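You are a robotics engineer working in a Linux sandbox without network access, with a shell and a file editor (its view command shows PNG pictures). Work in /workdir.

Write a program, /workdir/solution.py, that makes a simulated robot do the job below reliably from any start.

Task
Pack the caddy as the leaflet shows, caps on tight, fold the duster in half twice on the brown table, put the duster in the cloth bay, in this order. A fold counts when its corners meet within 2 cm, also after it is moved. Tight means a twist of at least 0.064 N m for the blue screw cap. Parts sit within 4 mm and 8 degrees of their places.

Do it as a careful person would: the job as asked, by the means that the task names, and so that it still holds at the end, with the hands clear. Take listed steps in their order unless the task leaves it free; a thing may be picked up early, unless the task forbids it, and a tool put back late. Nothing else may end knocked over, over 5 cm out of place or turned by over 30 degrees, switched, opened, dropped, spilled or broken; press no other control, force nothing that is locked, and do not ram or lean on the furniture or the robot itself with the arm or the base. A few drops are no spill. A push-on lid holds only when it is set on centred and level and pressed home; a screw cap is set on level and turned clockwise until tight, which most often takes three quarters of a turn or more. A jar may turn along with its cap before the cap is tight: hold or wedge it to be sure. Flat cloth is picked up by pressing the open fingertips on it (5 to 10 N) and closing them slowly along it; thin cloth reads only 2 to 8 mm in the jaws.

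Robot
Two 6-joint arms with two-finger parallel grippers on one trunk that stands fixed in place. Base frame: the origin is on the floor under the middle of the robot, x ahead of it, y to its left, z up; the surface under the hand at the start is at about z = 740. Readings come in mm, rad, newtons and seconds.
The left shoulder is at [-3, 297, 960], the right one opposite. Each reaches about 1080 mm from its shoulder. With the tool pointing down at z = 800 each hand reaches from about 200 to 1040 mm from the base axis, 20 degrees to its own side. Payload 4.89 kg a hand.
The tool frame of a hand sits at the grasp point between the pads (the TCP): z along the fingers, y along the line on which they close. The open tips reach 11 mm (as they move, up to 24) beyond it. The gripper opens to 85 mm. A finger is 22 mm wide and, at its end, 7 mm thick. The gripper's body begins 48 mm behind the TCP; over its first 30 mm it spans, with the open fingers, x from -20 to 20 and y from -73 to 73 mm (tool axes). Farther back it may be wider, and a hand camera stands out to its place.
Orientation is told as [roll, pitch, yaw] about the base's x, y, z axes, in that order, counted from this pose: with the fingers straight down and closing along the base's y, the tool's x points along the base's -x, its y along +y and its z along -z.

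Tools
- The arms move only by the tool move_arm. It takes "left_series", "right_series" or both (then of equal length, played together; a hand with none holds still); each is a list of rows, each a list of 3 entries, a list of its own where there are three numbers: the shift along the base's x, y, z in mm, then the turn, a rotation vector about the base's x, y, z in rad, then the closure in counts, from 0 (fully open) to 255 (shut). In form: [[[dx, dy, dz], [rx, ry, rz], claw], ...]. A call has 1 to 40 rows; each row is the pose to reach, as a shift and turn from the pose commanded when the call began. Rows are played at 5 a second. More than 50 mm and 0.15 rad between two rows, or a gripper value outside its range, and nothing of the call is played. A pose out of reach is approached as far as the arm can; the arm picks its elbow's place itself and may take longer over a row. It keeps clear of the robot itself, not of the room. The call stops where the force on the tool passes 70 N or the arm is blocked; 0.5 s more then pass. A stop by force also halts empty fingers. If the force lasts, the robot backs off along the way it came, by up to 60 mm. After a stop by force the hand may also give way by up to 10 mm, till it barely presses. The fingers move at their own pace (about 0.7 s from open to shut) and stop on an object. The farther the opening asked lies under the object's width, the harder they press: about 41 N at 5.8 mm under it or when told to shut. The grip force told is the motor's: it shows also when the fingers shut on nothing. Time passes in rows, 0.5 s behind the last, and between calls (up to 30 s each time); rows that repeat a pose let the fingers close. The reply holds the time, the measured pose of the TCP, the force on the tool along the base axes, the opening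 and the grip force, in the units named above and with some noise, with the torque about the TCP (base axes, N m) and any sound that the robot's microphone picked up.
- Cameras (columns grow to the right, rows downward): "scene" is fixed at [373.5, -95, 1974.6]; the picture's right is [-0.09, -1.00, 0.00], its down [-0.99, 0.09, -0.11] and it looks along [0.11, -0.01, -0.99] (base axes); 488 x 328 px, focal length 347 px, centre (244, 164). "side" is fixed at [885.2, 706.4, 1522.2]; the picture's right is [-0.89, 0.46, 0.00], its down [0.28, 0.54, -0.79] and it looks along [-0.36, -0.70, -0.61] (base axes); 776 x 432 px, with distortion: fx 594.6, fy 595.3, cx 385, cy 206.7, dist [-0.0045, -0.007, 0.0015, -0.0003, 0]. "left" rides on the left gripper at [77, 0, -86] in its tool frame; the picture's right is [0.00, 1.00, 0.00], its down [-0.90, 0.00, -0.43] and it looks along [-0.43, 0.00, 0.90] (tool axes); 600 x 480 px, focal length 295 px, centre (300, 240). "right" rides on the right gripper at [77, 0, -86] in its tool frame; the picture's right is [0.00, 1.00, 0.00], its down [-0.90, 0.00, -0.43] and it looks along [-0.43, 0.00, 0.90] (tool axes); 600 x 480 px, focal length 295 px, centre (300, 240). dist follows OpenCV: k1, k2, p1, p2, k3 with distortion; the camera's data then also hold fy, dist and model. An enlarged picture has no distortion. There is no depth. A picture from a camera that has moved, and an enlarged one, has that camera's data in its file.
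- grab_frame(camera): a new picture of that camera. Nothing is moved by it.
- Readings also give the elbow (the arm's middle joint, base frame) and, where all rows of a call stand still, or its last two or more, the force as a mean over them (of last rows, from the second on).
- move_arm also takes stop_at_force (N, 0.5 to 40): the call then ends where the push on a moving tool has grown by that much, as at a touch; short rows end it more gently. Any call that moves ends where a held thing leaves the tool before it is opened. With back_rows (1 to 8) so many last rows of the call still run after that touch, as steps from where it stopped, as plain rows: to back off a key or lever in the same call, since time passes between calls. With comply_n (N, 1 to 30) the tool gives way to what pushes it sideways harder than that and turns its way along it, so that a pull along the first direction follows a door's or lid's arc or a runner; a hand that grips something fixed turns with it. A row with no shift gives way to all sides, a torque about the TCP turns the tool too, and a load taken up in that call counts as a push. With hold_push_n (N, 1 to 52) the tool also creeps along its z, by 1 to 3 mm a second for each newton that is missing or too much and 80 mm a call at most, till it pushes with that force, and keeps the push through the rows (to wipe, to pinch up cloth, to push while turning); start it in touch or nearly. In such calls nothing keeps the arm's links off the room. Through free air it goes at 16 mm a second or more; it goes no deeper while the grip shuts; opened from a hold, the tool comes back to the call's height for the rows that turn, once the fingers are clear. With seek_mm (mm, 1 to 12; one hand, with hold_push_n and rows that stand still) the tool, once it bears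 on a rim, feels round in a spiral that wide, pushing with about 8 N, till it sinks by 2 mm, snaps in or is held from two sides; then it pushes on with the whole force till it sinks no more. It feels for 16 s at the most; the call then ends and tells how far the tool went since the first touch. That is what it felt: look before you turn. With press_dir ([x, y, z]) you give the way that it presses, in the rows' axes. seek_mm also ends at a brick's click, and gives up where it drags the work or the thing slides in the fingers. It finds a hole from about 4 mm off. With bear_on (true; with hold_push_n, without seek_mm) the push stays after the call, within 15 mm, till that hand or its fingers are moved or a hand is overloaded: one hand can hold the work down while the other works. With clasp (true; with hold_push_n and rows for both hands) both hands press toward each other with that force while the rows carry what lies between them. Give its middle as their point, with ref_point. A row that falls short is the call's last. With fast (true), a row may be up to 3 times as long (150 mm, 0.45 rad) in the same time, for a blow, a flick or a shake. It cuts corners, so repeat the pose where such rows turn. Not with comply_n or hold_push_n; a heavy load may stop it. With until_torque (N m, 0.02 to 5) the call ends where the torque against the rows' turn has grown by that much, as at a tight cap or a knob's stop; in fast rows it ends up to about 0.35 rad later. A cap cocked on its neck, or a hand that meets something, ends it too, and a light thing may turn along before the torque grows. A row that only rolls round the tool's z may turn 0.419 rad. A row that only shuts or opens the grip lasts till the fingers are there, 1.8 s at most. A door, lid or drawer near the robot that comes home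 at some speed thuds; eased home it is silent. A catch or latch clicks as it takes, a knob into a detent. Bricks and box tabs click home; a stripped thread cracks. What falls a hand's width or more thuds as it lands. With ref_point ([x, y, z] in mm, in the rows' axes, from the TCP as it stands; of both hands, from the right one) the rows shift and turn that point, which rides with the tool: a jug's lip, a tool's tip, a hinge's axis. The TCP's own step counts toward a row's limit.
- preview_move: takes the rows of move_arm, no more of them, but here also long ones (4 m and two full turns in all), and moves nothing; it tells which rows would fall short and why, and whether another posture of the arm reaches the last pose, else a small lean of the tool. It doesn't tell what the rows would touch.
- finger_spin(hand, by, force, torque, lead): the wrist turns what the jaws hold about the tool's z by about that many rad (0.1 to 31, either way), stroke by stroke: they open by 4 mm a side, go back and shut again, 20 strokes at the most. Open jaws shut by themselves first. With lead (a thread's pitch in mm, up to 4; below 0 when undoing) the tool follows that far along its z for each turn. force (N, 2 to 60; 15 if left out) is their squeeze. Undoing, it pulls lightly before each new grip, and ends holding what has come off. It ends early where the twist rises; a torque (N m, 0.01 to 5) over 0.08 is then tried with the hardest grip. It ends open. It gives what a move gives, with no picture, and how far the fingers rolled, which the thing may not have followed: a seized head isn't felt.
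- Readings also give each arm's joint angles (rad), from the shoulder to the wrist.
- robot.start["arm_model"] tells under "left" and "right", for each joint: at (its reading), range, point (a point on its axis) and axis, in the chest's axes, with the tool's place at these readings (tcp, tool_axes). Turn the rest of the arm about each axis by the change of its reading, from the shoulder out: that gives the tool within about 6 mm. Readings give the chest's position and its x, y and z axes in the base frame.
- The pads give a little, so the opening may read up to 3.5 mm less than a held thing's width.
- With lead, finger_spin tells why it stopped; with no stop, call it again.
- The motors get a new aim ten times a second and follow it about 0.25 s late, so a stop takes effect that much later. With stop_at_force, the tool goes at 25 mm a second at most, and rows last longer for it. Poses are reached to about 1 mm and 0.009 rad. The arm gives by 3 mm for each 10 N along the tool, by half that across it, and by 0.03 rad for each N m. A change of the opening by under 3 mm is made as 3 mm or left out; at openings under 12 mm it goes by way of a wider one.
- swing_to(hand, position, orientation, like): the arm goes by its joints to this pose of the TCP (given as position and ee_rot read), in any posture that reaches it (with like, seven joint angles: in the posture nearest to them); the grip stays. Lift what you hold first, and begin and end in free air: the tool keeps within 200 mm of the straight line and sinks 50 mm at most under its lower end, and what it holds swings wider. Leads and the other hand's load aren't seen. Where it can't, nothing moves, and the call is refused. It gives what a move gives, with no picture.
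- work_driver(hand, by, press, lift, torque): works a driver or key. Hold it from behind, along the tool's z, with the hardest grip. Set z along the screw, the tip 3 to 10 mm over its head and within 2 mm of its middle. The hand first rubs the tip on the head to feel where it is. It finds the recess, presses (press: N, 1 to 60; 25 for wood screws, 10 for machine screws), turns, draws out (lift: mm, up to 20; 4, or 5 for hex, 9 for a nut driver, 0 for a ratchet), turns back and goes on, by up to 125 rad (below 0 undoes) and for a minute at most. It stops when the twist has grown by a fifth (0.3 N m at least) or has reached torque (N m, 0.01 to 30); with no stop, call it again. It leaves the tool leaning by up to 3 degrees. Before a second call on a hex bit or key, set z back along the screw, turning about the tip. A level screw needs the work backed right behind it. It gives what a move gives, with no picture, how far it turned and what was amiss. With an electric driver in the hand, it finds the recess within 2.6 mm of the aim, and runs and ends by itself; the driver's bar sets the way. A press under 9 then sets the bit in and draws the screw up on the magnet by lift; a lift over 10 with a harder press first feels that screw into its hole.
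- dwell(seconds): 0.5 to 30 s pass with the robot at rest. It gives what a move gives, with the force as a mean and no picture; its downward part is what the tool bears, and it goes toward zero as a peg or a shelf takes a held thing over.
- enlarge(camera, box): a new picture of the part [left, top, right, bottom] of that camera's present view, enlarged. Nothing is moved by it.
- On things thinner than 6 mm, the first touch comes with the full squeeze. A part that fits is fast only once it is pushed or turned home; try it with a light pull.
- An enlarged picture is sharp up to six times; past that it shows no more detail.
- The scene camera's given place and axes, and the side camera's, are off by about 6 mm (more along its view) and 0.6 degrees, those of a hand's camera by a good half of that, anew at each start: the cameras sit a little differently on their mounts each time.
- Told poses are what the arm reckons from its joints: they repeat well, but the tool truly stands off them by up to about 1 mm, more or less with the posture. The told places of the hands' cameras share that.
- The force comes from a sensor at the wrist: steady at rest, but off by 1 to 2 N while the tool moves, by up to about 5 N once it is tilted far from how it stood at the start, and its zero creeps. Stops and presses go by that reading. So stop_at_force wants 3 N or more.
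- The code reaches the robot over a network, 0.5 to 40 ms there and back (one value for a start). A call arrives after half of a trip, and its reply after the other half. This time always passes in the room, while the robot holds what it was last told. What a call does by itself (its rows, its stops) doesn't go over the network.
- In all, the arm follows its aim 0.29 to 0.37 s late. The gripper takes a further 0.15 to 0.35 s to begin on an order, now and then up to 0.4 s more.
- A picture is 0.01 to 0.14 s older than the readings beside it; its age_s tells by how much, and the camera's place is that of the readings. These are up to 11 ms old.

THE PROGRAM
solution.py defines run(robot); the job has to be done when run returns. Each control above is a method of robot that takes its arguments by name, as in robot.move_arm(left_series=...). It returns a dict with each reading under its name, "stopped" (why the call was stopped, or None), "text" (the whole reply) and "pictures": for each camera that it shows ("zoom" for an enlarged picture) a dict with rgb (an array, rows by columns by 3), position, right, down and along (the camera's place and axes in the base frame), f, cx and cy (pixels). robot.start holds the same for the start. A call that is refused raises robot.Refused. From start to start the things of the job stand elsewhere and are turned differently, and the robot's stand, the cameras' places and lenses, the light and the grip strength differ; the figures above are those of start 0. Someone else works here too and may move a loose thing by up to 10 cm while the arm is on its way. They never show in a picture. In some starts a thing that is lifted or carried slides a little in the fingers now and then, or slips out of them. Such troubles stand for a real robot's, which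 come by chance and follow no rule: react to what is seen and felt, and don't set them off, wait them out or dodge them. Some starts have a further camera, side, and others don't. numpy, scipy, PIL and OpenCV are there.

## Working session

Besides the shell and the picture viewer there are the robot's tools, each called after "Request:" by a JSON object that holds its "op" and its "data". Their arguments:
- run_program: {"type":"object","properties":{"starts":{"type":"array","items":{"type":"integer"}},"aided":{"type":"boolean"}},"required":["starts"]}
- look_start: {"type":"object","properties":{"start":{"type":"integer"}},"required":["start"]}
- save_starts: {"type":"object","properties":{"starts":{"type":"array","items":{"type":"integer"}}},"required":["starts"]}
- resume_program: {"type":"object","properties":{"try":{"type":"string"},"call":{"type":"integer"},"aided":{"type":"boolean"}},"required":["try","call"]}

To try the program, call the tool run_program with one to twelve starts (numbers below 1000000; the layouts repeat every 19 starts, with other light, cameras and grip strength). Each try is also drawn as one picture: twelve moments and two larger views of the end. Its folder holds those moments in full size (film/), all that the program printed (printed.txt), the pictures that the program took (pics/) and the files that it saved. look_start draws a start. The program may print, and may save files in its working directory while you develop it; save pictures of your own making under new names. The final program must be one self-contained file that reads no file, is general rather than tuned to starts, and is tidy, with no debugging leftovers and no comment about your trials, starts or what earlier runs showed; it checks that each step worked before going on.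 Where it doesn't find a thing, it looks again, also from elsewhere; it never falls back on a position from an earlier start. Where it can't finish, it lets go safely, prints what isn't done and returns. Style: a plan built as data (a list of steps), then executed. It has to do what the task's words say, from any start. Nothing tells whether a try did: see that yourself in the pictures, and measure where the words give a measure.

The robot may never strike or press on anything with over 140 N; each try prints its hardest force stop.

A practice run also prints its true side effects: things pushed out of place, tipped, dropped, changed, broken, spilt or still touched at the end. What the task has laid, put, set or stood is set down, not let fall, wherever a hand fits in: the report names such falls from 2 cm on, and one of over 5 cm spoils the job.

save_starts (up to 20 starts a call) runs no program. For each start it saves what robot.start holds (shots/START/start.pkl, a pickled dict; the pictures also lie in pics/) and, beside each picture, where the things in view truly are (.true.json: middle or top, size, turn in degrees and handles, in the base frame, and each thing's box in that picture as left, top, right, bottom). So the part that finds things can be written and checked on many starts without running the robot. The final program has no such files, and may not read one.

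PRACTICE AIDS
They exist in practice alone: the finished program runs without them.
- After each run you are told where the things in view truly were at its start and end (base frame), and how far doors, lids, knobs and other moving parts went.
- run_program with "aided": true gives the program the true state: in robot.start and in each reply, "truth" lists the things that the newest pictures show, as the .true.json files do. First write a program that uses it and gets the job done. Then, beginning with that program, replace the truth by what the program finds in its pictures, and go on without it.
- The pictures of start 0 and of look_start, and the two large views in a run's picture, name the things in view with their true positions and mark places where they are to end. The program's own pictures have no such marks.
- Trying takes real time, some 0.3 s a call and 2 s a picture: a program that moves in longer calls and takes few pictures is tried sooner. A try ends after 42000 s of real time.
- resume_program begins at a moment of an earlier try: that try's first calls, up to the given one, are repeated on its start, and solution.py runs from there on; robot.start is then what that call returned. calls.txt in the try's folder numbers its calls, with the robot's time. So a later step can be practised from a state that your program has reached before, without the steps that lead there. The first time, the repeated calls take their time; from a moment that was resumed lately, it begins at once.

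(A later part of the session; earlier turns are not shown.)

```bash
cd /workdir; cat src/30_vision.py src/40_motion.py
```

```text
# -------------------------------------------------------------------------------------- vision

#          name: (hue range in degrees, saturation range, brightness range)
COLOURS = {
    "red": ((-25, 13), (0.36, 1.0), (0.10, 1.0)),
    "orange": ((12, 33), (0.68, 1.0), (0.12, 1.0)),
    "amber": ((26, 68), (0.55, 1.0), (0.08, 1.0)),
    "yellow": ((36, 70), (0.36, 1.0), (0.15, 1.0)),
    "green": ((85, 152), (0.20, 1.0), (0.08, 1.0)),
    "teal": ((162, 200), (0.25, 1.0), (0.08, 1.0)),
    "blue": ((204, 275), (0.20, 1.0), (0.08, 1.0)),
    "brown": ((10, 38), (0.22, 0.66), (0.12, 1.0)),
    "pale": ((-60, 300), (0.0, 0.40), (0.22, 1.0)),
    "grey": ((-60, 300), (0.0, 0.26), (0.30, 1.0)),
    "slate": ((-60, 300), (0.0, 0.34), (0.0, 0.64)),
}
MOUNT_ARM = 300.0  # a mount's turn is kept as the shift that it makes at this distance


class View:
    """A picture with its camera; mount corrects the camera's told place (shift and turn, own axes)."""

    def __init__(self, picture, mount=np.zeros(6), hand=None, opening=None):
        self.rgb = np.ascontiguousarray(picture["rgb"], np.uint8)
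        self.height, self.width = self.rgb.shape[:2]
        axes = np.array([picture["right"], picture["down"], picture["along"]], float).T
        self.told = Pose(np.array(picture["position"], float), Rotation.from_matrix(axes).as_matrix())
        self.focal = np.array([picture["f"], picture.get("fy", picture["f"])], float)
        self.centre = np.array([picture["cx"], picture["cy"]], float)
        self.hand, self.opening = hand, opening
        self.tones = cv2.GaussianBlur(np.sqrt(self.rgb.astype(np.float32) + 10), (0, 0), 1.0)
        self.hsv = cv2.cvtColor(cv2.GaussianBlur(self.rgb.astype(np.float32) / 255, (0, 0), 0.8), cv2.COLOR_RGB2HSV)
        self.masks = {}
        self.remount(mount)

    def remount(self, mount):
        self.camera = self.told @ Pose(mount[:3], turn(mount[3:] / MOUNT_ARM))
        self.eye = self.camera.p

    def project(self, points):
        local = self.camera.into(points)
        return self.centre + self.focal * local[..., :2] / np.maximum(local[..., 2:], 1.0)

    def on_level(self, pixels, z):
        """Where the rays of pixels meet the level z."""
        flat = (np.asarray(pixels, float) - self.centre) / self.focal
        rays = np.concatenate([flat, np.ones(flat.shape[:-1] + (1,))], axis=-1) @ self.camera.R.T
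        return self.eye + rays * (z - self.eye[2]) / np.minimum(rays[..., 2:], -1e-3)

    def mask(self, colour):
        if colour not in self.masks:
            values = ((self.hsv[..., 0] + 60) % 360 - 60, self.hsv[..., 1], self.hsv[..., 2])
            self.masks[colour] = np.all([(v >= a) & (v <= b) for v, (a, b) in zip(values, COLOURS[colour])], axis=0)
        return self.masks[colour]

    def pixels(self):
        return np.stack(np.meshgrid(np.arange(self.width), np.arange(self.height)), axis=-1) + 0.5

    def shows(self, colour, points):
        u, v = np.moveaxis(self.project(points), -1, 0)
        return self.mask(colour)[np.clip(v, 0, self.height - 1).astype(int), np.clip(u, 0, self.width - 1).astype(int)]

    def sees(self, points, others=()):
        """Which points are in the picture and hidden neither by the gripper nor by other things."""
        pixels = self.project(points)
        seen = ((pixels > 3) & (pixels < (self.width - 3, self.height - 3))).all(axis=-1)
        if self.hand is not None:
            eye, ends = self.hand.into(self.eye), self.hand.into(points)
            for low, high in gripper_boxes(self.opening):
                with np.errstate(divide="ignore", invalid="ignore"):
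                    a, b = (low - eye) / (ends - eye), (high - eye) / (ends - eye)
                enter, leave = np.minimum(a, b).max(axis=-1), np.maximum(a, b).min(axis=-1)
                seen &= ~((enter < leave) & (enter < 1) & (leave > 0))
        for shape, pose in others:
            seen &= ~shape.hides(pose.into(points), pose.into(self.eye), 1.0)
        return seen


def finger_reach(opening):
    """How far the fingertips stand beyond the TCP."""
    return math.sqrt(57.15 ** 2 - (opening / 2 - 5.5) ** 2) - 32.8


def gripper_boxes(opening):
    """Boxes in the tool frame that cover what the hand's camera sees of its own gripper."""
    h, t = opening / 2, finger_reach(opening)
    half = [((-12.5, h - 1, t - 42), (12.5, h + 14, t + 1.5)), ((-19, h - 3, -110), (19, h + 32, t - 37)),
            ((-21, 0, -110), (21, 75, -51))]
    mirrored = [((low[0], -high[1], low[2]), (high[0], -low[1], high[2])) for low, high in half]
    return [(np.array(low, float), np.array(high, float)) for low, high in half + mirrored]


class Edges:
    """The edge strength in a picture across a predicted contour, and how the contour moves with a pose."""
    STEP = 0.5

    def __init__(self, view, points, tangents, twists, pivot, reach_px):
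        self.pixels = view.project(points)
        along = unit(view.project(points + 0.1 * tangents) - self.pixels)
        self.normals = np.c_[along[:, 1], -along[:, 0]]
        moved = points + 0.01 * (twists[:, None, :3] + np.cross(twists[:, None, 3:], points - pivot))
        self.gain = ((view.project(moved) - self.pixels) * self.normals).sum(axis=-1).T / 0.01
        offsets = np.arange(-math.ceil(reach_px) - 2, math.ceil(reach_px) + 2.01, self.STEP)
        tones = 0
        for side in (-1.5, 0.0, 1.5):
            at = (self.pixels + side * along - 0.5)[:, None] + offsets[:, None] * self.normals[:, None]
            tones = tones + cv2.remap(view.tones, at.astype(np.float32), None, cv2.INTER_LINEAR,
                                      borderMode=cv2.BORDER_REPLICATE) / 3
        self.strength = np.linalg.norm(tones[:, 2:] - tones[:, :-2], axis=2)
        self.offsets = offsets[1:-1]

    def votes(self, moves):
        """For each trial move of the pose, how much of the contour then lies on edges."""
        index = np.rint((moves @ self.gain.T - self.offsets[0]) / self.STEP).astype(int)
        wide = cv2.dilate(np.minimum(self.strength, 0.7).astype(np.float32), np.ones((1, 5), np.uint8))
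        return wide[np.arange(len(wide)), np.clip(index, 0, len(self.offsets) - 1)].sum(axis=1)

    def nearest(self, reach_px):
        """Offset in pixels of the likeliest edge at each point, and whether there is one."""
        s, rows = self.strength, np.arange(len(self.strength))
        peaks = np.where((s[:, 1:-1] >= s[:, :-2]) & (s[:, 1:-1] >= s[:, 2:]), s[:, 1:-1], 0)
        i = np.argmax(peaks * np.exp(-0.5 * (self.offsets[1:-1] / reach_px * 1.3) ** 2), axis=1) + 1
        a, b, c = s[rows, i - 1], s[rows, i], s[rows, i + 1]
        fraction = np.clip(0.5 * (a - c) / np.minimum(a - 2 * b + c, -1e-6), -1, 1)
        return self.offsets[i] + self.STEP * fraction, peaks[rows, i - 1] > 0.14


def robust_step(gain, offsets, scale_px, prior_weight, prior_offset):
    """Least squares that gives little weight to stray edges."""
    step = np.zeros(gain.shape[1])
    for scale in (3 * scale_px, 2 * scale_px, scale_px, scale_px, scale_px):
        weight = 1 / (1 + ((offsets - gain @ step) / scale) ** 2) ** 2
        normal = (gain.T * weight) @ gain + np.diag(prior_weight)
        step = np.linalg.solve(normal, (gain.T * weight) @ offsets - prior_weight * prior_offset)
    return step


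def slide(direction, span, doubt=None):
    """A freedom of a fit: shift along a direction, searched over +-span."""
    return np.r_[direction, 0, 0, 0], span, doubt or max(span, 3.0)


def tip(axis, span_deg, doubt_deg=None):
    """A freedom of a fit: turn about an axis through the pivot, searched over +-span_deg."""
    return np.r_[0, 0, 0, np.radians(axis)], span_deg, doubt_deg or max(span_deg, 2.0)


def visible_contour(view, shape, pose, others):
    points, tangents = shape.contour(pose.into(view.eye))
    points, tangents = pose.out(points), tangents @ pose.R.T
    seen = view.sees(points, others)
    return points[seen], tangents[seen]


def fit(views, shape, pose, freedoms, others=(), pivot=None):
    """Fit a shape's contour to pictures. Gives the pose and the share of the contour that lies on edges."""
    twists, spans, doubts = (np.array(column, float) for column in zip(*freedoms))
    pivot_local = np.zeros(3) if pivot is None else pose.into(pivot)
    total, quality = np.zeros(len(twists)), 0.0
    for reach_px in (None, None, 4.0, 2.5, 2.0):
        centre, edges = pose.out(pivot_local), []
        for view in views:
            points, tangents = visible_contour(view, shape, pose, others)
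            if len(points) >= 8:
                px_per_mm = view.focal[0] / max(view.camera.into(centre)[2], 30.0)
                reach = reach_px or min(4 + 1.2 * norm(spans) * px_per_mm, 160)
                edges.append(Edges(view, points, tangents, twists, centre, reach))
        if not edges:
            return pose, 0.0
        gain = np.vstack([e.gain for e in edges])
        if reach_px is None:
            halves = np.minimum(spans * np.abs(gain).mean(axis=0) / 1.2, 24 if (spans > 0).sum() < 3 else 9)
            ticks = [np.linspace(-s, s, 2 * math.ceil(h) + 1) if h > 0 else [0.0] for s, h in zip(spans, halves)]
            moves = np.array(list(itertools.product(*ticks)))
            nearness = 1 - 0.03 * ((moves / np.maximum(spans, 1e-6)) ** 2).sum(axis=1)
            step = moves[np.argmax(sum(e.votes(moves) for e in edges) * nearness)]
            spans = spans * 0.3
        else:
            offsets, found = (np.concatenate(column) for column in zip(*(e.nearest(reach_px) for e in edges)))
            step = robust_step(gain[found], offsets[found], reach_px / 2, 4 / doubts ** 2, total)
            quality = float(np.mean(found & (np.abs(offsets - gain @ step) < 1.5)))
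            total += step
        twist = step @ twists
        pose = pose.turned(turn(twist[3:]), centre).shifted(twist[:3])
    return pose, quality


def colour_match(views, shape, feet, R, others=None):
    """How well a part with its foot at each of these places agrees with the colours, and how much of it shows.

    Without others, the test is the quick one: fewer points, and only the part's middle has to be in sight.
    """
    points, normals, areas, colours = (column[::3] if others is None else column for column in shape.skin)
    points, normals = feet[:, None] + points @ R.T, normals @ R.T
    hit, seen, spill, rim = np.zeros((4, *points.shape[:2]))
    whole = np.zeros(len(feet))
    for view in views:
        cosine = (unit(view.eye - points) * normals).sum(axis=-1)
        if others is None:
            in_sight = view.sees(points.mean(axis=1))[:, None]
        else:
            in_sight = view.sees(points.reshape(-1, 3), others).reshape(cosine.shape)
        facing, grazing = np.maximum(cosine, 0) * areas, (np.abs(cosine) < 0.4) * in_sight
        seen += facing * in_sight
        rim += grazing
        whole = np.maximum(whole, facing.sum(axis=1))
        for colour in set(colours):
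            band = colours == colour
            hit[:, band] += (facing * in_sight)[:, band] * view.shows(colour, points[:, band])
            spill[:, band] += grazing[:, band] * view.shows(colour, points[:, band] + 9 * normals[band])
    # Each colour has to show for itself, however small its band, and has to end at the part's outline.
    bands = [(hit[:, colours == c].sum(axis=1), seen[:, colours == c].sum(axis=1) + 1e-6) for c in set(colours)]
    score = np.exp(sum(np.log(0.04 + 0.96 * h / s) * np.sqrt(s) for h, s in bands) / sum(np.sqrt(s) for _, s in bands))
    return score * (1 - 0.7 * (spill.sum(axis=1) / (rim.sum(axis=1) + 1)) ** 2), seen.sum(axis=1) / whole


def edge_matches(view, shape, pose):
    """Points of a fitted shape (own frame), the pixels of their edges, and the edges' normals."""
    points, tangents = visible_contour(view, shape, pose, ())
    edges = Edges(view, points, tangents, np.zeros((1, 6)), pose.p, 3)
    offsets, found = edges.nearest(2.5)
    pixels = edges.pixels + offsets[:, None] * edges.normals
    return pose.into(points)[found], pixels[found], edges.normals[found]


def calibrate(matches, caddy, deck_z=None):
    """Solve for the camera's mount and the caddy's pose from the caddy's edges as matched in several views."""
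    def caddy_at(x):
        return Pose(caddy.p + x[6:9], turn(EZ * x[9] / MOUNT_ARM) @ caddy.R)

    def residuals(x):
        pose, result = caddy_at(x), [0.3 * x[:6]]
        for view, points, pixels, normals in matches:
            view.remount(x[:6])
            result.append(((view.project(pose.out(points)) - pixels) * normals).sum(axis=1))
        if deck_z is not None:
            result.append(np.full(200, 3 * (pose.p[2] + CADDY.DECK_Z - deck_z)))
        return np.concatenate(result)

    x = least_squares(residuals, np.zeros(10)).x
    solution = least_squares(residuals, x, loss="soft_l1", f_scale=0.5)
    return solution.x[:6], caddy_at(solution.x), float(np.median(np.abs(solution.fun)))

# -------------------------------------------------------------------------------------- motion

UPPER_ARM, FOREARM, WRIST_SIDE, WRIST_LINK, TOOL_LENGTH = 425.0, 392.0, 134.0, 100.0, 242.0
ROLL_LIMIT = 2.85
FINEST_SCALE = 4.0  # pixels to the mm in an enlarged picture
CAMERA_ON_HAND = Pose(np.array([77.0, 0.0, -86.0]), np.array([[0, -0.903, -0.43], [1, 0, 0], [0, -0.43, 0.903]]))


def finger_points(opening):
    """Points on the corners and outer faces of the two fingers, in the tool frame."""
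    h, t = opening / 2, finger_reach(opening)
    half = [(x, h + thickness, t - back) for x in (-11, 0, 11)
            for back, thickness in ((0, 0), (0, 7), (6, 12), (15, 13.5), (25, 13.5), (36, 13.5))]
    return np.array(half + [(x, -y, z) for x, y, z in half], float)


def gripper_balls(opening):
    """Balls (x, y, z, radius) that cover the hand behind its fingers, in the tool frame."""
    h, t = opening / 2, finger_reach(opening)
    knuckle, driver = np.array([h + 17, t - 48]), np.array([52 + 0.13 * opening, -78])
    links = [(*(knuckle + s * (driver - knuckle)), 9.5) for s in (0, 0.33, 0.66, 1)]
    links += [(h + 7, t - 46, 9.0), (h / 2 + 10, t / 2 - 58, 9.0)]
    balls = [(x, side * y, z, r) for y, z, r in links for x in (-10, 10) for side in (-1, 1)]
    balls += [(x, y, -60, 12) for x in (-9, 9) for y in (-14, 0, 14)] + [(0, y, -90, 30) for y in (-12, 12)]
    balls += [(0, 0, z, 40) for z in range(-125, -280, -30)]
    balls += [(80, 0, -99, 18), (55, 0, -110, 9), (-42, 0, -92, 18), (-42, 0, -106, 18)]
    return np.array(balls, float)


def smooth(t):
    return t * t * (3 - 2 * t)


class Hand:
    """One arm with its gripper and camera."""

    def __init__(self, robot, name):
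        self.robot, self.name = robot, name
        self.inward = 1.0 if name == "right" else -1.0
        self.base = np.add(robot.start["arm_model"][name]["point"][0], robot.start["chest position"])
        self.mount = np.zeros(6)
        self.read(robot.start)
        self.claw = self.counts(self.opening)

    def read(self, reply):
        def get(key):
            return reply[f"{self.name}_{key}"]
        self.pose = Pose(np.array(get("position"), float), Rotation.from_euler("xyz", get("ee_rot")).as_matrix() @ DOWN)
        self.force, self.torque = np.array(get("force"), float), np.array(get("wrist_torque"), float)
        self.opening, self.reply = float(get("opening")), reply
        return reply

    @staticmethod
    def counts(opening):
        return int(np.clip(round(np.interp(opening, (0, 4.3, 25.2, 85.2), (255, 240, 180, 0))), 0, 255))

    def posture(self, p, R):
        """For tool poses: balls that cover the arm, the wrist's roll, and whether the pose is in easy reach."""
        z = R[..., :, 2]
        wrist = p - TOOL_LENGTH * z
        d = wrist - self.base
        across = np.maximum(np.hypot(d[..., 0], d[..., 1]), WRIST_SIDE + 1)
        pan = np.arctan2(d[..., 1], d[..., 0]) - self.inward * np.arcsin(WRIST_SIDE / across)
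        ahead = np.stack([np.cos(pan), np.sin(pan), 0 * pan], axis=-1)
        left = np.cross(EZ, ahead)
        link = unit(np.cross(z, left))
        corner = wrist - WRIST_LINK * link
        forearm_end = corner - (WRIST_SIDE - 7) * self.inward * left
        r, h = ((forearm_end - self.base) * ahead).sum(axis=-1), forearm_end[..., 2] - self.base[2]
        span = np.maximum(np.hypot(r, h), 1.0)
        bend = np.arccos(np.clip((UPPER_ARM ** 2 + span ** 2 - FOREARM ** 2) / (2 * UPPER_ARM * span), -1, 1))
        rise = (np.arctan2(h, r) + bend)[..., None]
        elbow = self.base + UPPER_ARM * (np.cos(rise) * ahead + np.sin(rise) * EZ)
        outer = forearm_end - 22 * self.inward * left
        centres = [a + s * (b - a) for a, b in ((wrist, corner), (corner, outer), (forearm_end, elbow))
                   for s in (0.25, 0.5, 0.75, 1.0)]
        x = R[..., :, 0]
        roll = np.arctan2((np.cross(x, link) * z).sum(axis=-1), -(x * link).sum(axis=-1))
        easy = (span < UPPER_ARM + FOREARM - 12) & (span > 138) & (r > 90) & (np.abs((z * left).sum(axis=-1)) < 0.9)
        return np.stack(centres, axis=-2), roll, easy & (np.abs(roll) < ROLL_LIMIT)

    def path(self, start, goal, step=35.0, turn_step=0.11):
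        """Poses from start to goal: a straight line, turning the way round that the wrist allows."""
        q = Rotation.from_matrix(goal.R @ start.R.T).as_quat()
        spin = (2 * math.atan2(q[2], q[3]) + math.pi) % (2 * math.pi) - math.pi
        lean = rotvec(turn(-spin * EZ) @ goal.R @ start.R.T)
        for total in (spin, spin - math.copysign(2 * math.pi, spin)):
            count = max(norm(goal.p - start.p) / step, math.hypot(total, norm(lean)) / turn_step)
            count = max(1, math.ceil(1.5 * count))
            poses = [Pose(start.p + s * (goal.p - start.p), turn(s * total * EZ) @ turn(s * lean) @ start.R)
                     for s in smooth(np.arange(1, count + 1) / count)]
            roll = self.posture(np.array([start.p] + [x.p for x in poses]), np.array([start.R] + [x.R for x in poses]))[1]
            if np.abs(np.diff(roll)).max() < math.pi:
                break
        return poses

    def rows(self, poses):
        return [[(x.p - self.pose.p).tolist(), rotvec(x.R @ self.pose.R.T).tolist(), self.claw] for x in poses]

    def play(self, rows, **options):
        return self.read(self.robot.move_arm(**{self.name + "_series": rows}, **options))

    def follow(self, poses, **options):
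        """Pass through the poses, in as few calls as possible. Gives the reason of a stop, or None."""
        while poses:
            count = 0
            while count < min(len(poses), 40) and norm(rotvec(poses[count].R @ self.pose.R.T)) < 2.9:
                count += 1
            first = self.path(self.pose, poses[0], 45.0, 0.14)[:-1] if self.far_from(poses[0]) else []
            batch = (first + poses[:count])[:40]
            poses = poses[max(len(batch) - len(first), 0):]
            stopped = self.play(self.rows(batch), **options)["stopped"]
            if stopped:
                return stopped
        return None

    def far_from(self, pose):
        return norm(pose.p - self.pose.p) > 48 or norm(rotvec(pose.R @ self.pose.R.T)) > 0.145

    def go(self, *goals, opening=None, rest=0, step=35.0, **options):
        """Move through the goals and stay there for some rows. Gives the reason of a stop, or None."""
        if opening is not None:
            self.claw = self.counts(opening)
        poses = []
        for start, goal in zip((self.pose,) + goals, goals):
            poses += self.path(start, goal, step)
        stopped = self.follow(poses + [goals[-1]] * rest, **options)
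        if not stopped and (norm(goals[-1].p - self.pose.p) > 12 or self.far_from(goals[-1])):
            return "the pose was out of reach"
        return stopped

    def creep(self, shift, step, force):
        """Move straight by shift at an even pace until a touch. Tells whether there was one."""
        count = max(1, math.ceil(norm(shift) / step))
        return bool(self.follow([self.pose.shifted(shift * i / count) for i in range(1, count + 1)], stop_at_force=force))

    def stay(self, rows, **options):
        return self.play([[[0, 0, 0], [0, 0, 0], self.claw]] * rows, **options)

    def push(self, force, rows=5, **options):
        """Press straight down with a force. Gives the reply."""
        return self.stay(rows, hold_push_n=force, press_dir=[0, 0, -1], **options)

    def ease(self):
        """Take off a push, so that the tool stays where it is when the jaws open."""
        if self.force[2] > 3:
            self.push(1, 4)

    def set_opening(self, opening, rows=4):
        self.claw = self.counts(opening)
        self.stay(rows)

    def look(self):
        picture = self.robot.grab_frame(camera=self.name)["pictures"][self.name]
        return View(picture, self.mount, self.pose, self.opening)

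    def look_at(self, points, margin):
        """An enlarged picture of these points with a margin (mm) round them."""
        local = (self.pose @ CAMERA_ON_HAND).into(points)
        lens = self.robot.start["pictures"][self.name]
        height, width = lens["rgb"].shape[:2]
        depth = np.maximum(local[:, 2:], 20.0)
        pixels = (lens["cx"], lens["cy"]) + lens["f"] * local[:, :2] / depth
        low, high = (pixels - lens["f"] * margin / depth).min(axis=0), (pixels + lens["f"] * margin / depth).max(axis=0)
        least = max(1 / 6, lens["f"] / depth.mean() / FINEST_SCALE)
        half = np.array([width, height]) / 2 * min(max(((high - low) / (width, height)).max(), least), 1)
        middle = np.clip((low + high) / 2, half, (width, height) - half)
        box = [int(round(v)) for v in (*(middle - half), *(middle + half))]
        return View(self.robot.enlarge(camera=self.name, box=box)["pictures"]["zoom"], self.mount, self.pose, self.opening)
```

```bash
cd /workdir; cat src/50_station.py
```

```text
# ------------------------------------------------------------------------- what is where, and room

WALL_GAP = 8.0          # between the table's right edge and the wall
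LEAFLET_SLOPE = 0.35    # the leaflet stands behind the caddy and leans back by this much
LEAFLET_HEIGHT = 270.0
REST_HEIGHT = 19.0      # axis of a brush on the brush rest
REST_MIDDLE = 55.0      # from a brush's end to the middle between the rest's two cradles
ARM_RADIUS = 50.0
ROOMY = 10.0            # clearance beyond this is worth nothing more
#                    point looked at (caddy frame), distance, yaw, lean
CALIBRATION_VIEWS = [((0, -60, 24), 290, 0, 0), ((0, -60, 24), 240, -150, 10), ((0, -100, 24), 230, -90, -25),
                     ((0, -60, 24), 220, 0, -20), ((0, -100, 24), 230, 90, 30), ((-60, 100, 24), 350, 0, 0)]
SURVEY_VIEWS = [((-150, -70, 0), 380, 0, 5), ((-150, 190, 0), 380, 0, 5), ((-150, -60, 0), 360, -90, -10),
                ((-40, -60, 0), 400, 0, 10), ((-100, 330, 0), 420, 0, 0), ((-200, 60, 0), 330, 60, 15)]
CADDY_VIEWS = [((0, -20, 24), 400, 0, 10), ((0, 40, 24), 400, 60, 15)]


class Station:
    """Both hands, and what is known of the table and the things on it."""

    def __init__(self, robot):
        self.robot = robot
        self.left, self.right = Hand(robot, "left"), Hand(robot, "right")
        self.parts = make_parts()
        self.caddy = None
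        self.table = None               # a frame on the table, where the caddy first stood
        self.wall = -CADDY.HALF_Y - 60  # the wall's y in that frame, until it is measured
        self.front, self.far_end = -CADDY.HALF_X - 230, 600.0  # the table's front and left edges, likewise

    @property
    def table_z(self):
        return self.table.p[2]

    def things(self, but=()):
        return [(p.shape, p.pose) for name, p in self.parts.items() if p.pose is not None and name not in but]

    def screens(self, pose, *but):
        """The things that may hide something at a pose."""
        return [(s, p) for s, p in self.things(but) + [(CADDY, self.caddy)] if norm((p.p - pose.p)[:2]) < 260]

    def on_table(self, points, margin):
        u, v, _ = np.moveaxis(self.table.into(points), -1, 0)
        return (u > self.front + margin) & (v > self.wall + WALL_GAP + margin) & (v < self.far_end - margin)

    def room_distance(self, points):
        """Distance of points from the wall and from the space that the leaflet may take."""
        u, v, h = np.moveaxis(self.table.into(points), -1, 0)
        face = (CADDY.HALF_X + 4 + LEAFLET_SLOPE * np.minimum(h, LEAFLET_HEIGHT) - u) * 0.94
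        return np.minimum(v - self.wall, np.maximum(face, np.maximum(h - LEAFLET_HEIGHT, v - 350)))

    def distance(self, points, but=()):
        nearest = np.minimum(self.room_distance(points), CADDY.distance(self.caddy.into(points)))
        for shape, pose in self.things(but):
            nearest = np.minimum(nearest, shape.distance(pose.into(points)))
        return nearest

    def clearance(self, hand, poses, opening, but=(), load=None):
        """Free room round the hand, its arm and its load (points in the tool frame) at each pose."""
        p, R = np.array([x.p for x in poses]), np.array([x.R for x in poses])

        def placed(points):
            return p[:, None] + np.einsum("nij,kj->nki", R, points)

        fingers = finger_points(opening) if load is None else np.vstack([finger_points(opening), load])
        balls = gripper_balls(opening)
        centres = placed(balls[:, :3])
        body = np.minimum(self.distance(centres, but), centres[..., 2] - self.table_z) - balls[:, 3]
        arm, _, easy = hand.posture(p, R)
        arm = np.minimum(self.distance(arm, but), arm[..., 2] - self.table_z - 80) - ARM_RADIUS
        tips = self.distance(placed(fingers), but) + 2
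        return np.where(easy, np.minimum(np.minimum(tips.min(axis=1), body.min(axis=1)), arm.min(axis=1)), -99.0)

    def route(self, hand, goal, opening, but=(), load=None, least_rise=0.0):
        """Corners of a way to goal: up, across at the least height that is free, and down."""
        start, away = hand.pose, self.table.R[:, 1]
        ends = self.clearance(hand, [start, goal], opening, but, load)
        best, best_room = None, -np.inf
        lowest = max(start.p[2], goal.p[2]) + least_rise
        for rise, aside in sorted(itertools.product((0, 25, 50, 80, 120, 160), (0, 50, 110, 180)), key=sum):
            up, over = (x.raised(lowest + rise - x.p[2]) for x in (start, goal))
            corners = [up, up.shifted(away * aside), over.shifted(away * aside), over, goal]
            across = [x for a, b in zip(corners[:3], corners[1:4]) for x in hand.path(a, b, 20.0)]
            room = self.clearance(hand, across, opening, but, load)
            from_end = np.min([[norm(x.p - e.p) + 150 * norm(rotvec(x.R @ e.R.T)) for x in across] for e in (up, over)], axis=0)
            room = (room - np.minimum(14.0, min(ends.min(), 14.0) - 1 + from_end / 10)).min()
            if room > best_room:
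                best, best_room = corners, room
            if room >= 0:
                break
        if best_room < -9:
            raise Failed("no free way for the hand")
        return [b for a, b in zip([start] + best, best) if norm(a.p - b.p) + 100 * norm(a.R - b.R) > 0.5] or [goal]

    def travel(self, goal, opening=None, hand=None, rest=2):
        """Take an empty hand to a pose."""
        hand = hand or self.right
        stopped = hand.go(*self.route(hand, goal, max(hand.opening, opening or 0)), opening=opening, rest=rest, step=45)
        if stopped:
            raise Failed(f"the {hand.name} hand did not get there: {stopped}")

    def viewpoint(self, target, distance, yaw, lean):
        """A pose of the right hand, clear of the room, whose camera has the target above the fingers."""
        R = self.table.R @ tool_axes(yaw, lean)
        eye = target - distance * R @ CAMERA_ON_HAND.R @ unit([0, -0.17, 1])
        pose = Pose(eye - R @ CAMERA_ON_HAND.p, R)
        pose = pose.raised(max(0.0, self.table_z + 175 - pose.p[2]))
        shifts = sorted(itertools.product((0, -40, -80, -130, 50), range(0, 150, 20), (0, 30, 60)), key=norm)
        poses = [pose.shifted(self.table.R @ s) for s in shifts]
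        room = self.clearance(self.right, poses, 85.0)
        return poses[int(np.argmax(np.minimum(room, 15)))]

    def look_from(self, target, distance, yaw, lean):
        self.travel(self.viewpoint(self.table.out(target), distance, yaw, lean), opening=85)
        return self.right.look()

    # ---- the caddy and the table

    def spot_caddy(self, pictures):
        """The caddy's rough pose from the first picture that shows all of it."""
        for picture in pictures:
            view = View(picture)
            count, labels, stats, _ = cv2.connectedComponentsWithStats(view.mask("teal").astype(np.uint8))
            for label in 1 + np.argsort(-stats[1:, cv2.CC_STAT_AREA])[:3]:
                mask = cv2.morphologyEx((labels == label).astype(np.uint8), cv2.MORPH_OPEN, np.ones((3, 3), np.uint8))
                pixels = np.argwhere(mask)[:, ::-1] + 0.5
                if len(pixels) < 200:
                    continue
                middle, size, angle = cv2.minAreaRect(view.on_level(pixels, TABLE_Z + 20)[:, :2].astype(np.float32))
                if abs(max(size) - 2 * CADDY.HALF_Y - 8) < 30 and abs(min(size) - 2 * CADDY.HALF_X - 8) < 35:
                    yaw = (angle + (90 if size[0] > size[1] else 0) + 90) % 180 - 90
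                    return Pose(np.array([*middle, TABLE_Z]), turn(EZ * math.radians(yaw)))
        return None

    def park_left(self):
        hand = self.left
        high = max(hand.pose.p[2], TABLE_Z + 330)
        hand.go(hand.pose.raised(high - hand.pose.p[2]), Pose(np.array([420.0, 380.0, high]), DOWN), opening=85, step=45)

    def find_caddy(self):
        pictures = self.robot.start["pictures"]
        self.caddy = self.spot_caddy([pictures[c] for c in ("scene", "right", "side", "left") if c in pictures])
        self.park_left()
        for x, y in ((400, -380), (520, -300), (420, -150)):
            if self.caddy is None:
                self.right.go(Pose(np.array([x, y, TABLE_Z + 380]), DOWN), rest=2)
                self.caddy = self.spot_caddy([self.robot.grab_frame(camera=c)["pictures"][c] for c in ("right", "scene")])
        if self.caddy is None:
            raise Failed("the caddy was not found")
        self.table = self.caddy

    def calibrate_camera(self):
        """Measure the caddy's pose and the right camera's true mount, from several sides and one touch."""
        hand, sightings, span = self.right, [], 28
        deck = [(x, y, CADDY.DECK_Z) for x in (-CADDY.HALF_X, CADDY.HALF_X) for y in (-CADDY.HALF_Y, CADDY.DIVIDE_Y)]
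        for target, *where in CALIBRATION_VIEWS:
            self.travel(self.viewpoint(self.caddy.out(target), *where), opening=85, rest=4)
            view = hand.look_at(self.caddy.out(deck), span)
            middle = self.caddy.out(np.mean(deck, axis=0))
            pose, _ = fit([view], CADDY, self.caddy, [slide(EX, span), slide(EY, span), tip(EZ, span / 7)], pivot=middle)
            pose, quality = fit([view], CADDY, pose, [slide(EX, 3), slide(EY, 3), slide(EZ, 6), tip(EZ, 0, 2),
                                                     tip(EX, 0, 1), tip(EY, 0, 1)], pivot=middle)
            if quality > 0.45:
                sightings.append((view, *edge_matches(view, CADDY, pose)))
                hand.mount, self.caddy, _ = calibrate(sightings, self.caddy)
                self.table, span = self.caddy, 14
        if len(sightings) < 3:
            raise Failed("the caddy could not be measured")
        spot = self.caddy @ Pose(CADDY.BARE_DECK + EZ * (finger_reach(0) + 7), DOWN)
        self.travel(spot.raised(40), opening=0, rest=0)
        hand.go(spot, step=20)
        touched = hand.creep(-14 * EZ, 1.0, 3.5)
        deck_z = hand.pose.p[2] - finger_reach(0) if touched else None
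        hand.go(spot.raised(60))
        hand.mount, self.caddy, misfit = calibrate(sightings, self.caddy, deck_z)
        self.table = self.caddy
        if misfit > 1.0:
            raise Failed("the views of the caddy disagree")

    def follow_caddy(self, pose):
        """Take a new pose of the caddy, and of what stands in it."""
        for part in self.parts.values():
            if part.packed:
                part.pose = pose @ self.caddy.inverse() @ part.pose
        self.caddy = pose

    def caddy_in_place(self, view, others):
        """Whether the caddy's floor shows in a picture where it should."""
        points = self.caddy.out(CADDY.TOP)
        seen = view.sees(points, others)
        return seen.sum() < 10 or view.shows("teal", points[seen]).mean() > 0.8

    def find_caddy_again(self):
        """Measure the caddy anew from above, after it has been moved."""
        for where in CADDY_VIEWS:
            self.travel(self.viewpoint(self.table.out(where[0]), *where[1:]))
            view, best = self.right.look(), (self.caddy, 0.0)
            shifts = np.array([(x, y, 0.0) for x in range(-130, 131, 6) for y in range(-130, 131, 6)])
            for angle in (0, -8, 8, -16, 16):
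                start = Pose(self.caddy.p, turn(EZ * math.radians(angle)) @ self.caddy.R)
                cover = view.shows("teal", start.out(CADDY.TOP) + shifts[:, None]).mean(axis=1)
                freedoms = [slide(EX, 14), slide(EY, 14), tip(EZ, 5)]
                best = max(best, fit([view], CADDY, start.shifted(shifts[np.argmax(cover)]), freedoms), key=lambda f: f[1])
            if best[1] > 0.45:
                return self.follow_caddy(best[0])
        raise Failed("the caddy was not found")

    def measure_table(self, views):
        """Find the table's front edge and its right edge, behind which the wall stands."""
        def edge(us, vs, axis, values):
            points = self.table.out(np.stack(np.broadcast_arrays(us[:, None], vs, 0.0), axis=-1))
            seen = [view.sees(points) for view in views]
            brown = sum((s & view.shows("brown", points)).sum(axis=axis) for s, view in zip(seen, views))
            on_table = np.flatnonzero(brown > 0.25 * sum(s.sum(axis=axis) for s in seen) + 2)
            return values[on_table[-1]] if len(on_table) else values[0]

        us, vs = np.arange(-CADDY.HALF_X - 30, -420, -1.0), np.arange(-CADDY.HALF_Y - 30, -380, -1.0)
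        self.front = edge(us, np.arange(-200.0, 300, 10), 1, us)
        self.far_end = edge(np.arange(self.front + 20, 0, 8), np.arange(300.0, 800, 2), 0, np.arange(300.0, 800, 2))
        self.wall = edge(np.arange(self.front + 20, 100, 8), vs, 0, vs) - WALL_GAP

    # ---- the parts

    def postures(self, part, standing):
        """The ways a part can rest: (axes, offset of its foot from the spot on the floor under its middle)."""
        if standing:
            return [(np.eye(3), np.zeros(3))]
        shape = part.shape
        heights = [shape.radius] if part.stands else [REST_HEIGHT, part.width / 2 + 1]
        return [(frame_along(heading(a)), EZ * h - heading(a) * shape.height / 2) for a in range(0, 360, 10) for h in heights]

    def refine(self, name, views, pose, span):
        """Fit a resting part near a pose. Gives the pose and a score from its edges and colours."""
        shape, others = self.parts[name].shape, self.screens(pose, name)
        freedoms = [slide(EX, span), slide(EY, span)] + ([] if pose.axis[2] > 0.7 else [tip(EZ, min(span, 6))])
        pose, quality = fit(views, shape, pose, freedoms, others, pivot=pose.out(EZ * shape.height / 2))
        colour, shown = colour_match(views, shape, pose.p[None], pose.R, others)
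        return pose, float(quality * colour[0] * min(1.0, shown[0] / 0.5))

    def search(self, name, views, standing):
        """Look for a part all over the table. Gives its pose or None."""
        part = self.parts[name]
        shape, others = part.shape, self.things([name])
        for view in views if "slate" in shape.colours else ():  # wall, floor and gripper are as dark as the part
            points = view.on_level(view.pixels(), self.table_z)
            view.mask("slate")[~(self.on_table(points, 5) & view.sees(points))] = False
        spots = np.stack(np.broadcast_arrays(np.arange(self.front + 8, CADDY.HALF_X + 10, 4)[:, None],
                                             np.arange(self.wall + 22, self.far_end, 4), 0.0), axis=-1).reshape(-1, 3)
        spots = self.table.out(spots)
        spots[:, 2] += CADDY.floor(self.caddy.into(spots))
        postures = self.postures(part, standing)
        middles = spots + postures[0][1] + postures[0][0][:, 2] * shape.height / 2
        likely = np.any([view.sees(middles) & view.shows(c, middles) for view in views for c in set(shape.skin[3])], axis=0)
        for other, pose in others:
            likely &= other.distance(pose.into(middles)) > 0.6 * float(shape.radius_at(shape.height / 2))
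        spots = spots[likely]
        if not len(spots):
            return None
        scores = np.array([colour_match(views, shape, spots + offset, R)[0] for R, offset in postures])
        heights = np.array([offset[2] for _, offset in postures])
        best, best_score = None, 0.3
        for _ in range(8):
            i, j = np.unravel_index(np.argmax(scores), scores.shape)
            if scores[i, j] < max(0.4, best_score):
                break
            scores[np.ix_(heights == heights[i], np.linalg.norm(spots - spots[j], axis=1) < 10)] = 0
            pose, score = self.refine(name, views, Pose(spots[j] + postures[i][1], postures[i][0]), 7)
            if score > best_score:
                best, best_score = pose, score
        return best

    def survey(self):
        """Find the caddy, the wall and all the parts."""
        self.find_caddy()
        self.calibrate_camera()
        views = [self.look_from(*where) for where in SURVEY_VIEWS[:3]]
        self.measure_table(views)
        for name, part in self.parts.items():
            part.pose = self.search(name, views, part.stands)
        for name, part in self.parts.items():
            if part.pose is None:
                self.find_again(name)

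    def find_again(self, name):
        """Look for a part from one place after another, also for one that has fallen over."""
        part = self.parts[name]
        part.pose, views = None, []
        for where in SURVEY_VIEWS:
            views = views[-2:] + [self.look_from(*where)]
            for standing in (part.stands, not part.stands):
                if part.pose is None and len(views) > 1:
                    part.pose = self.search(name, views, standing)
            if part.pose is not None:
                return
        raise Failed(f"the {name} was not found")

    def gone(self, view):
        """The loose parts that should show in a picture where they were, and don't."""
        names = []
        for name, part in self.parts.items():
            if part.pose is not None and not part.packed:
                colour, shown = colour_match([view], part.shape, part.pose.p[None], part.pose.R, self.things([name]))
                if shown[0] > 0.6 and colour[0] < 0.35:
                    names.append(name)
        return names
```

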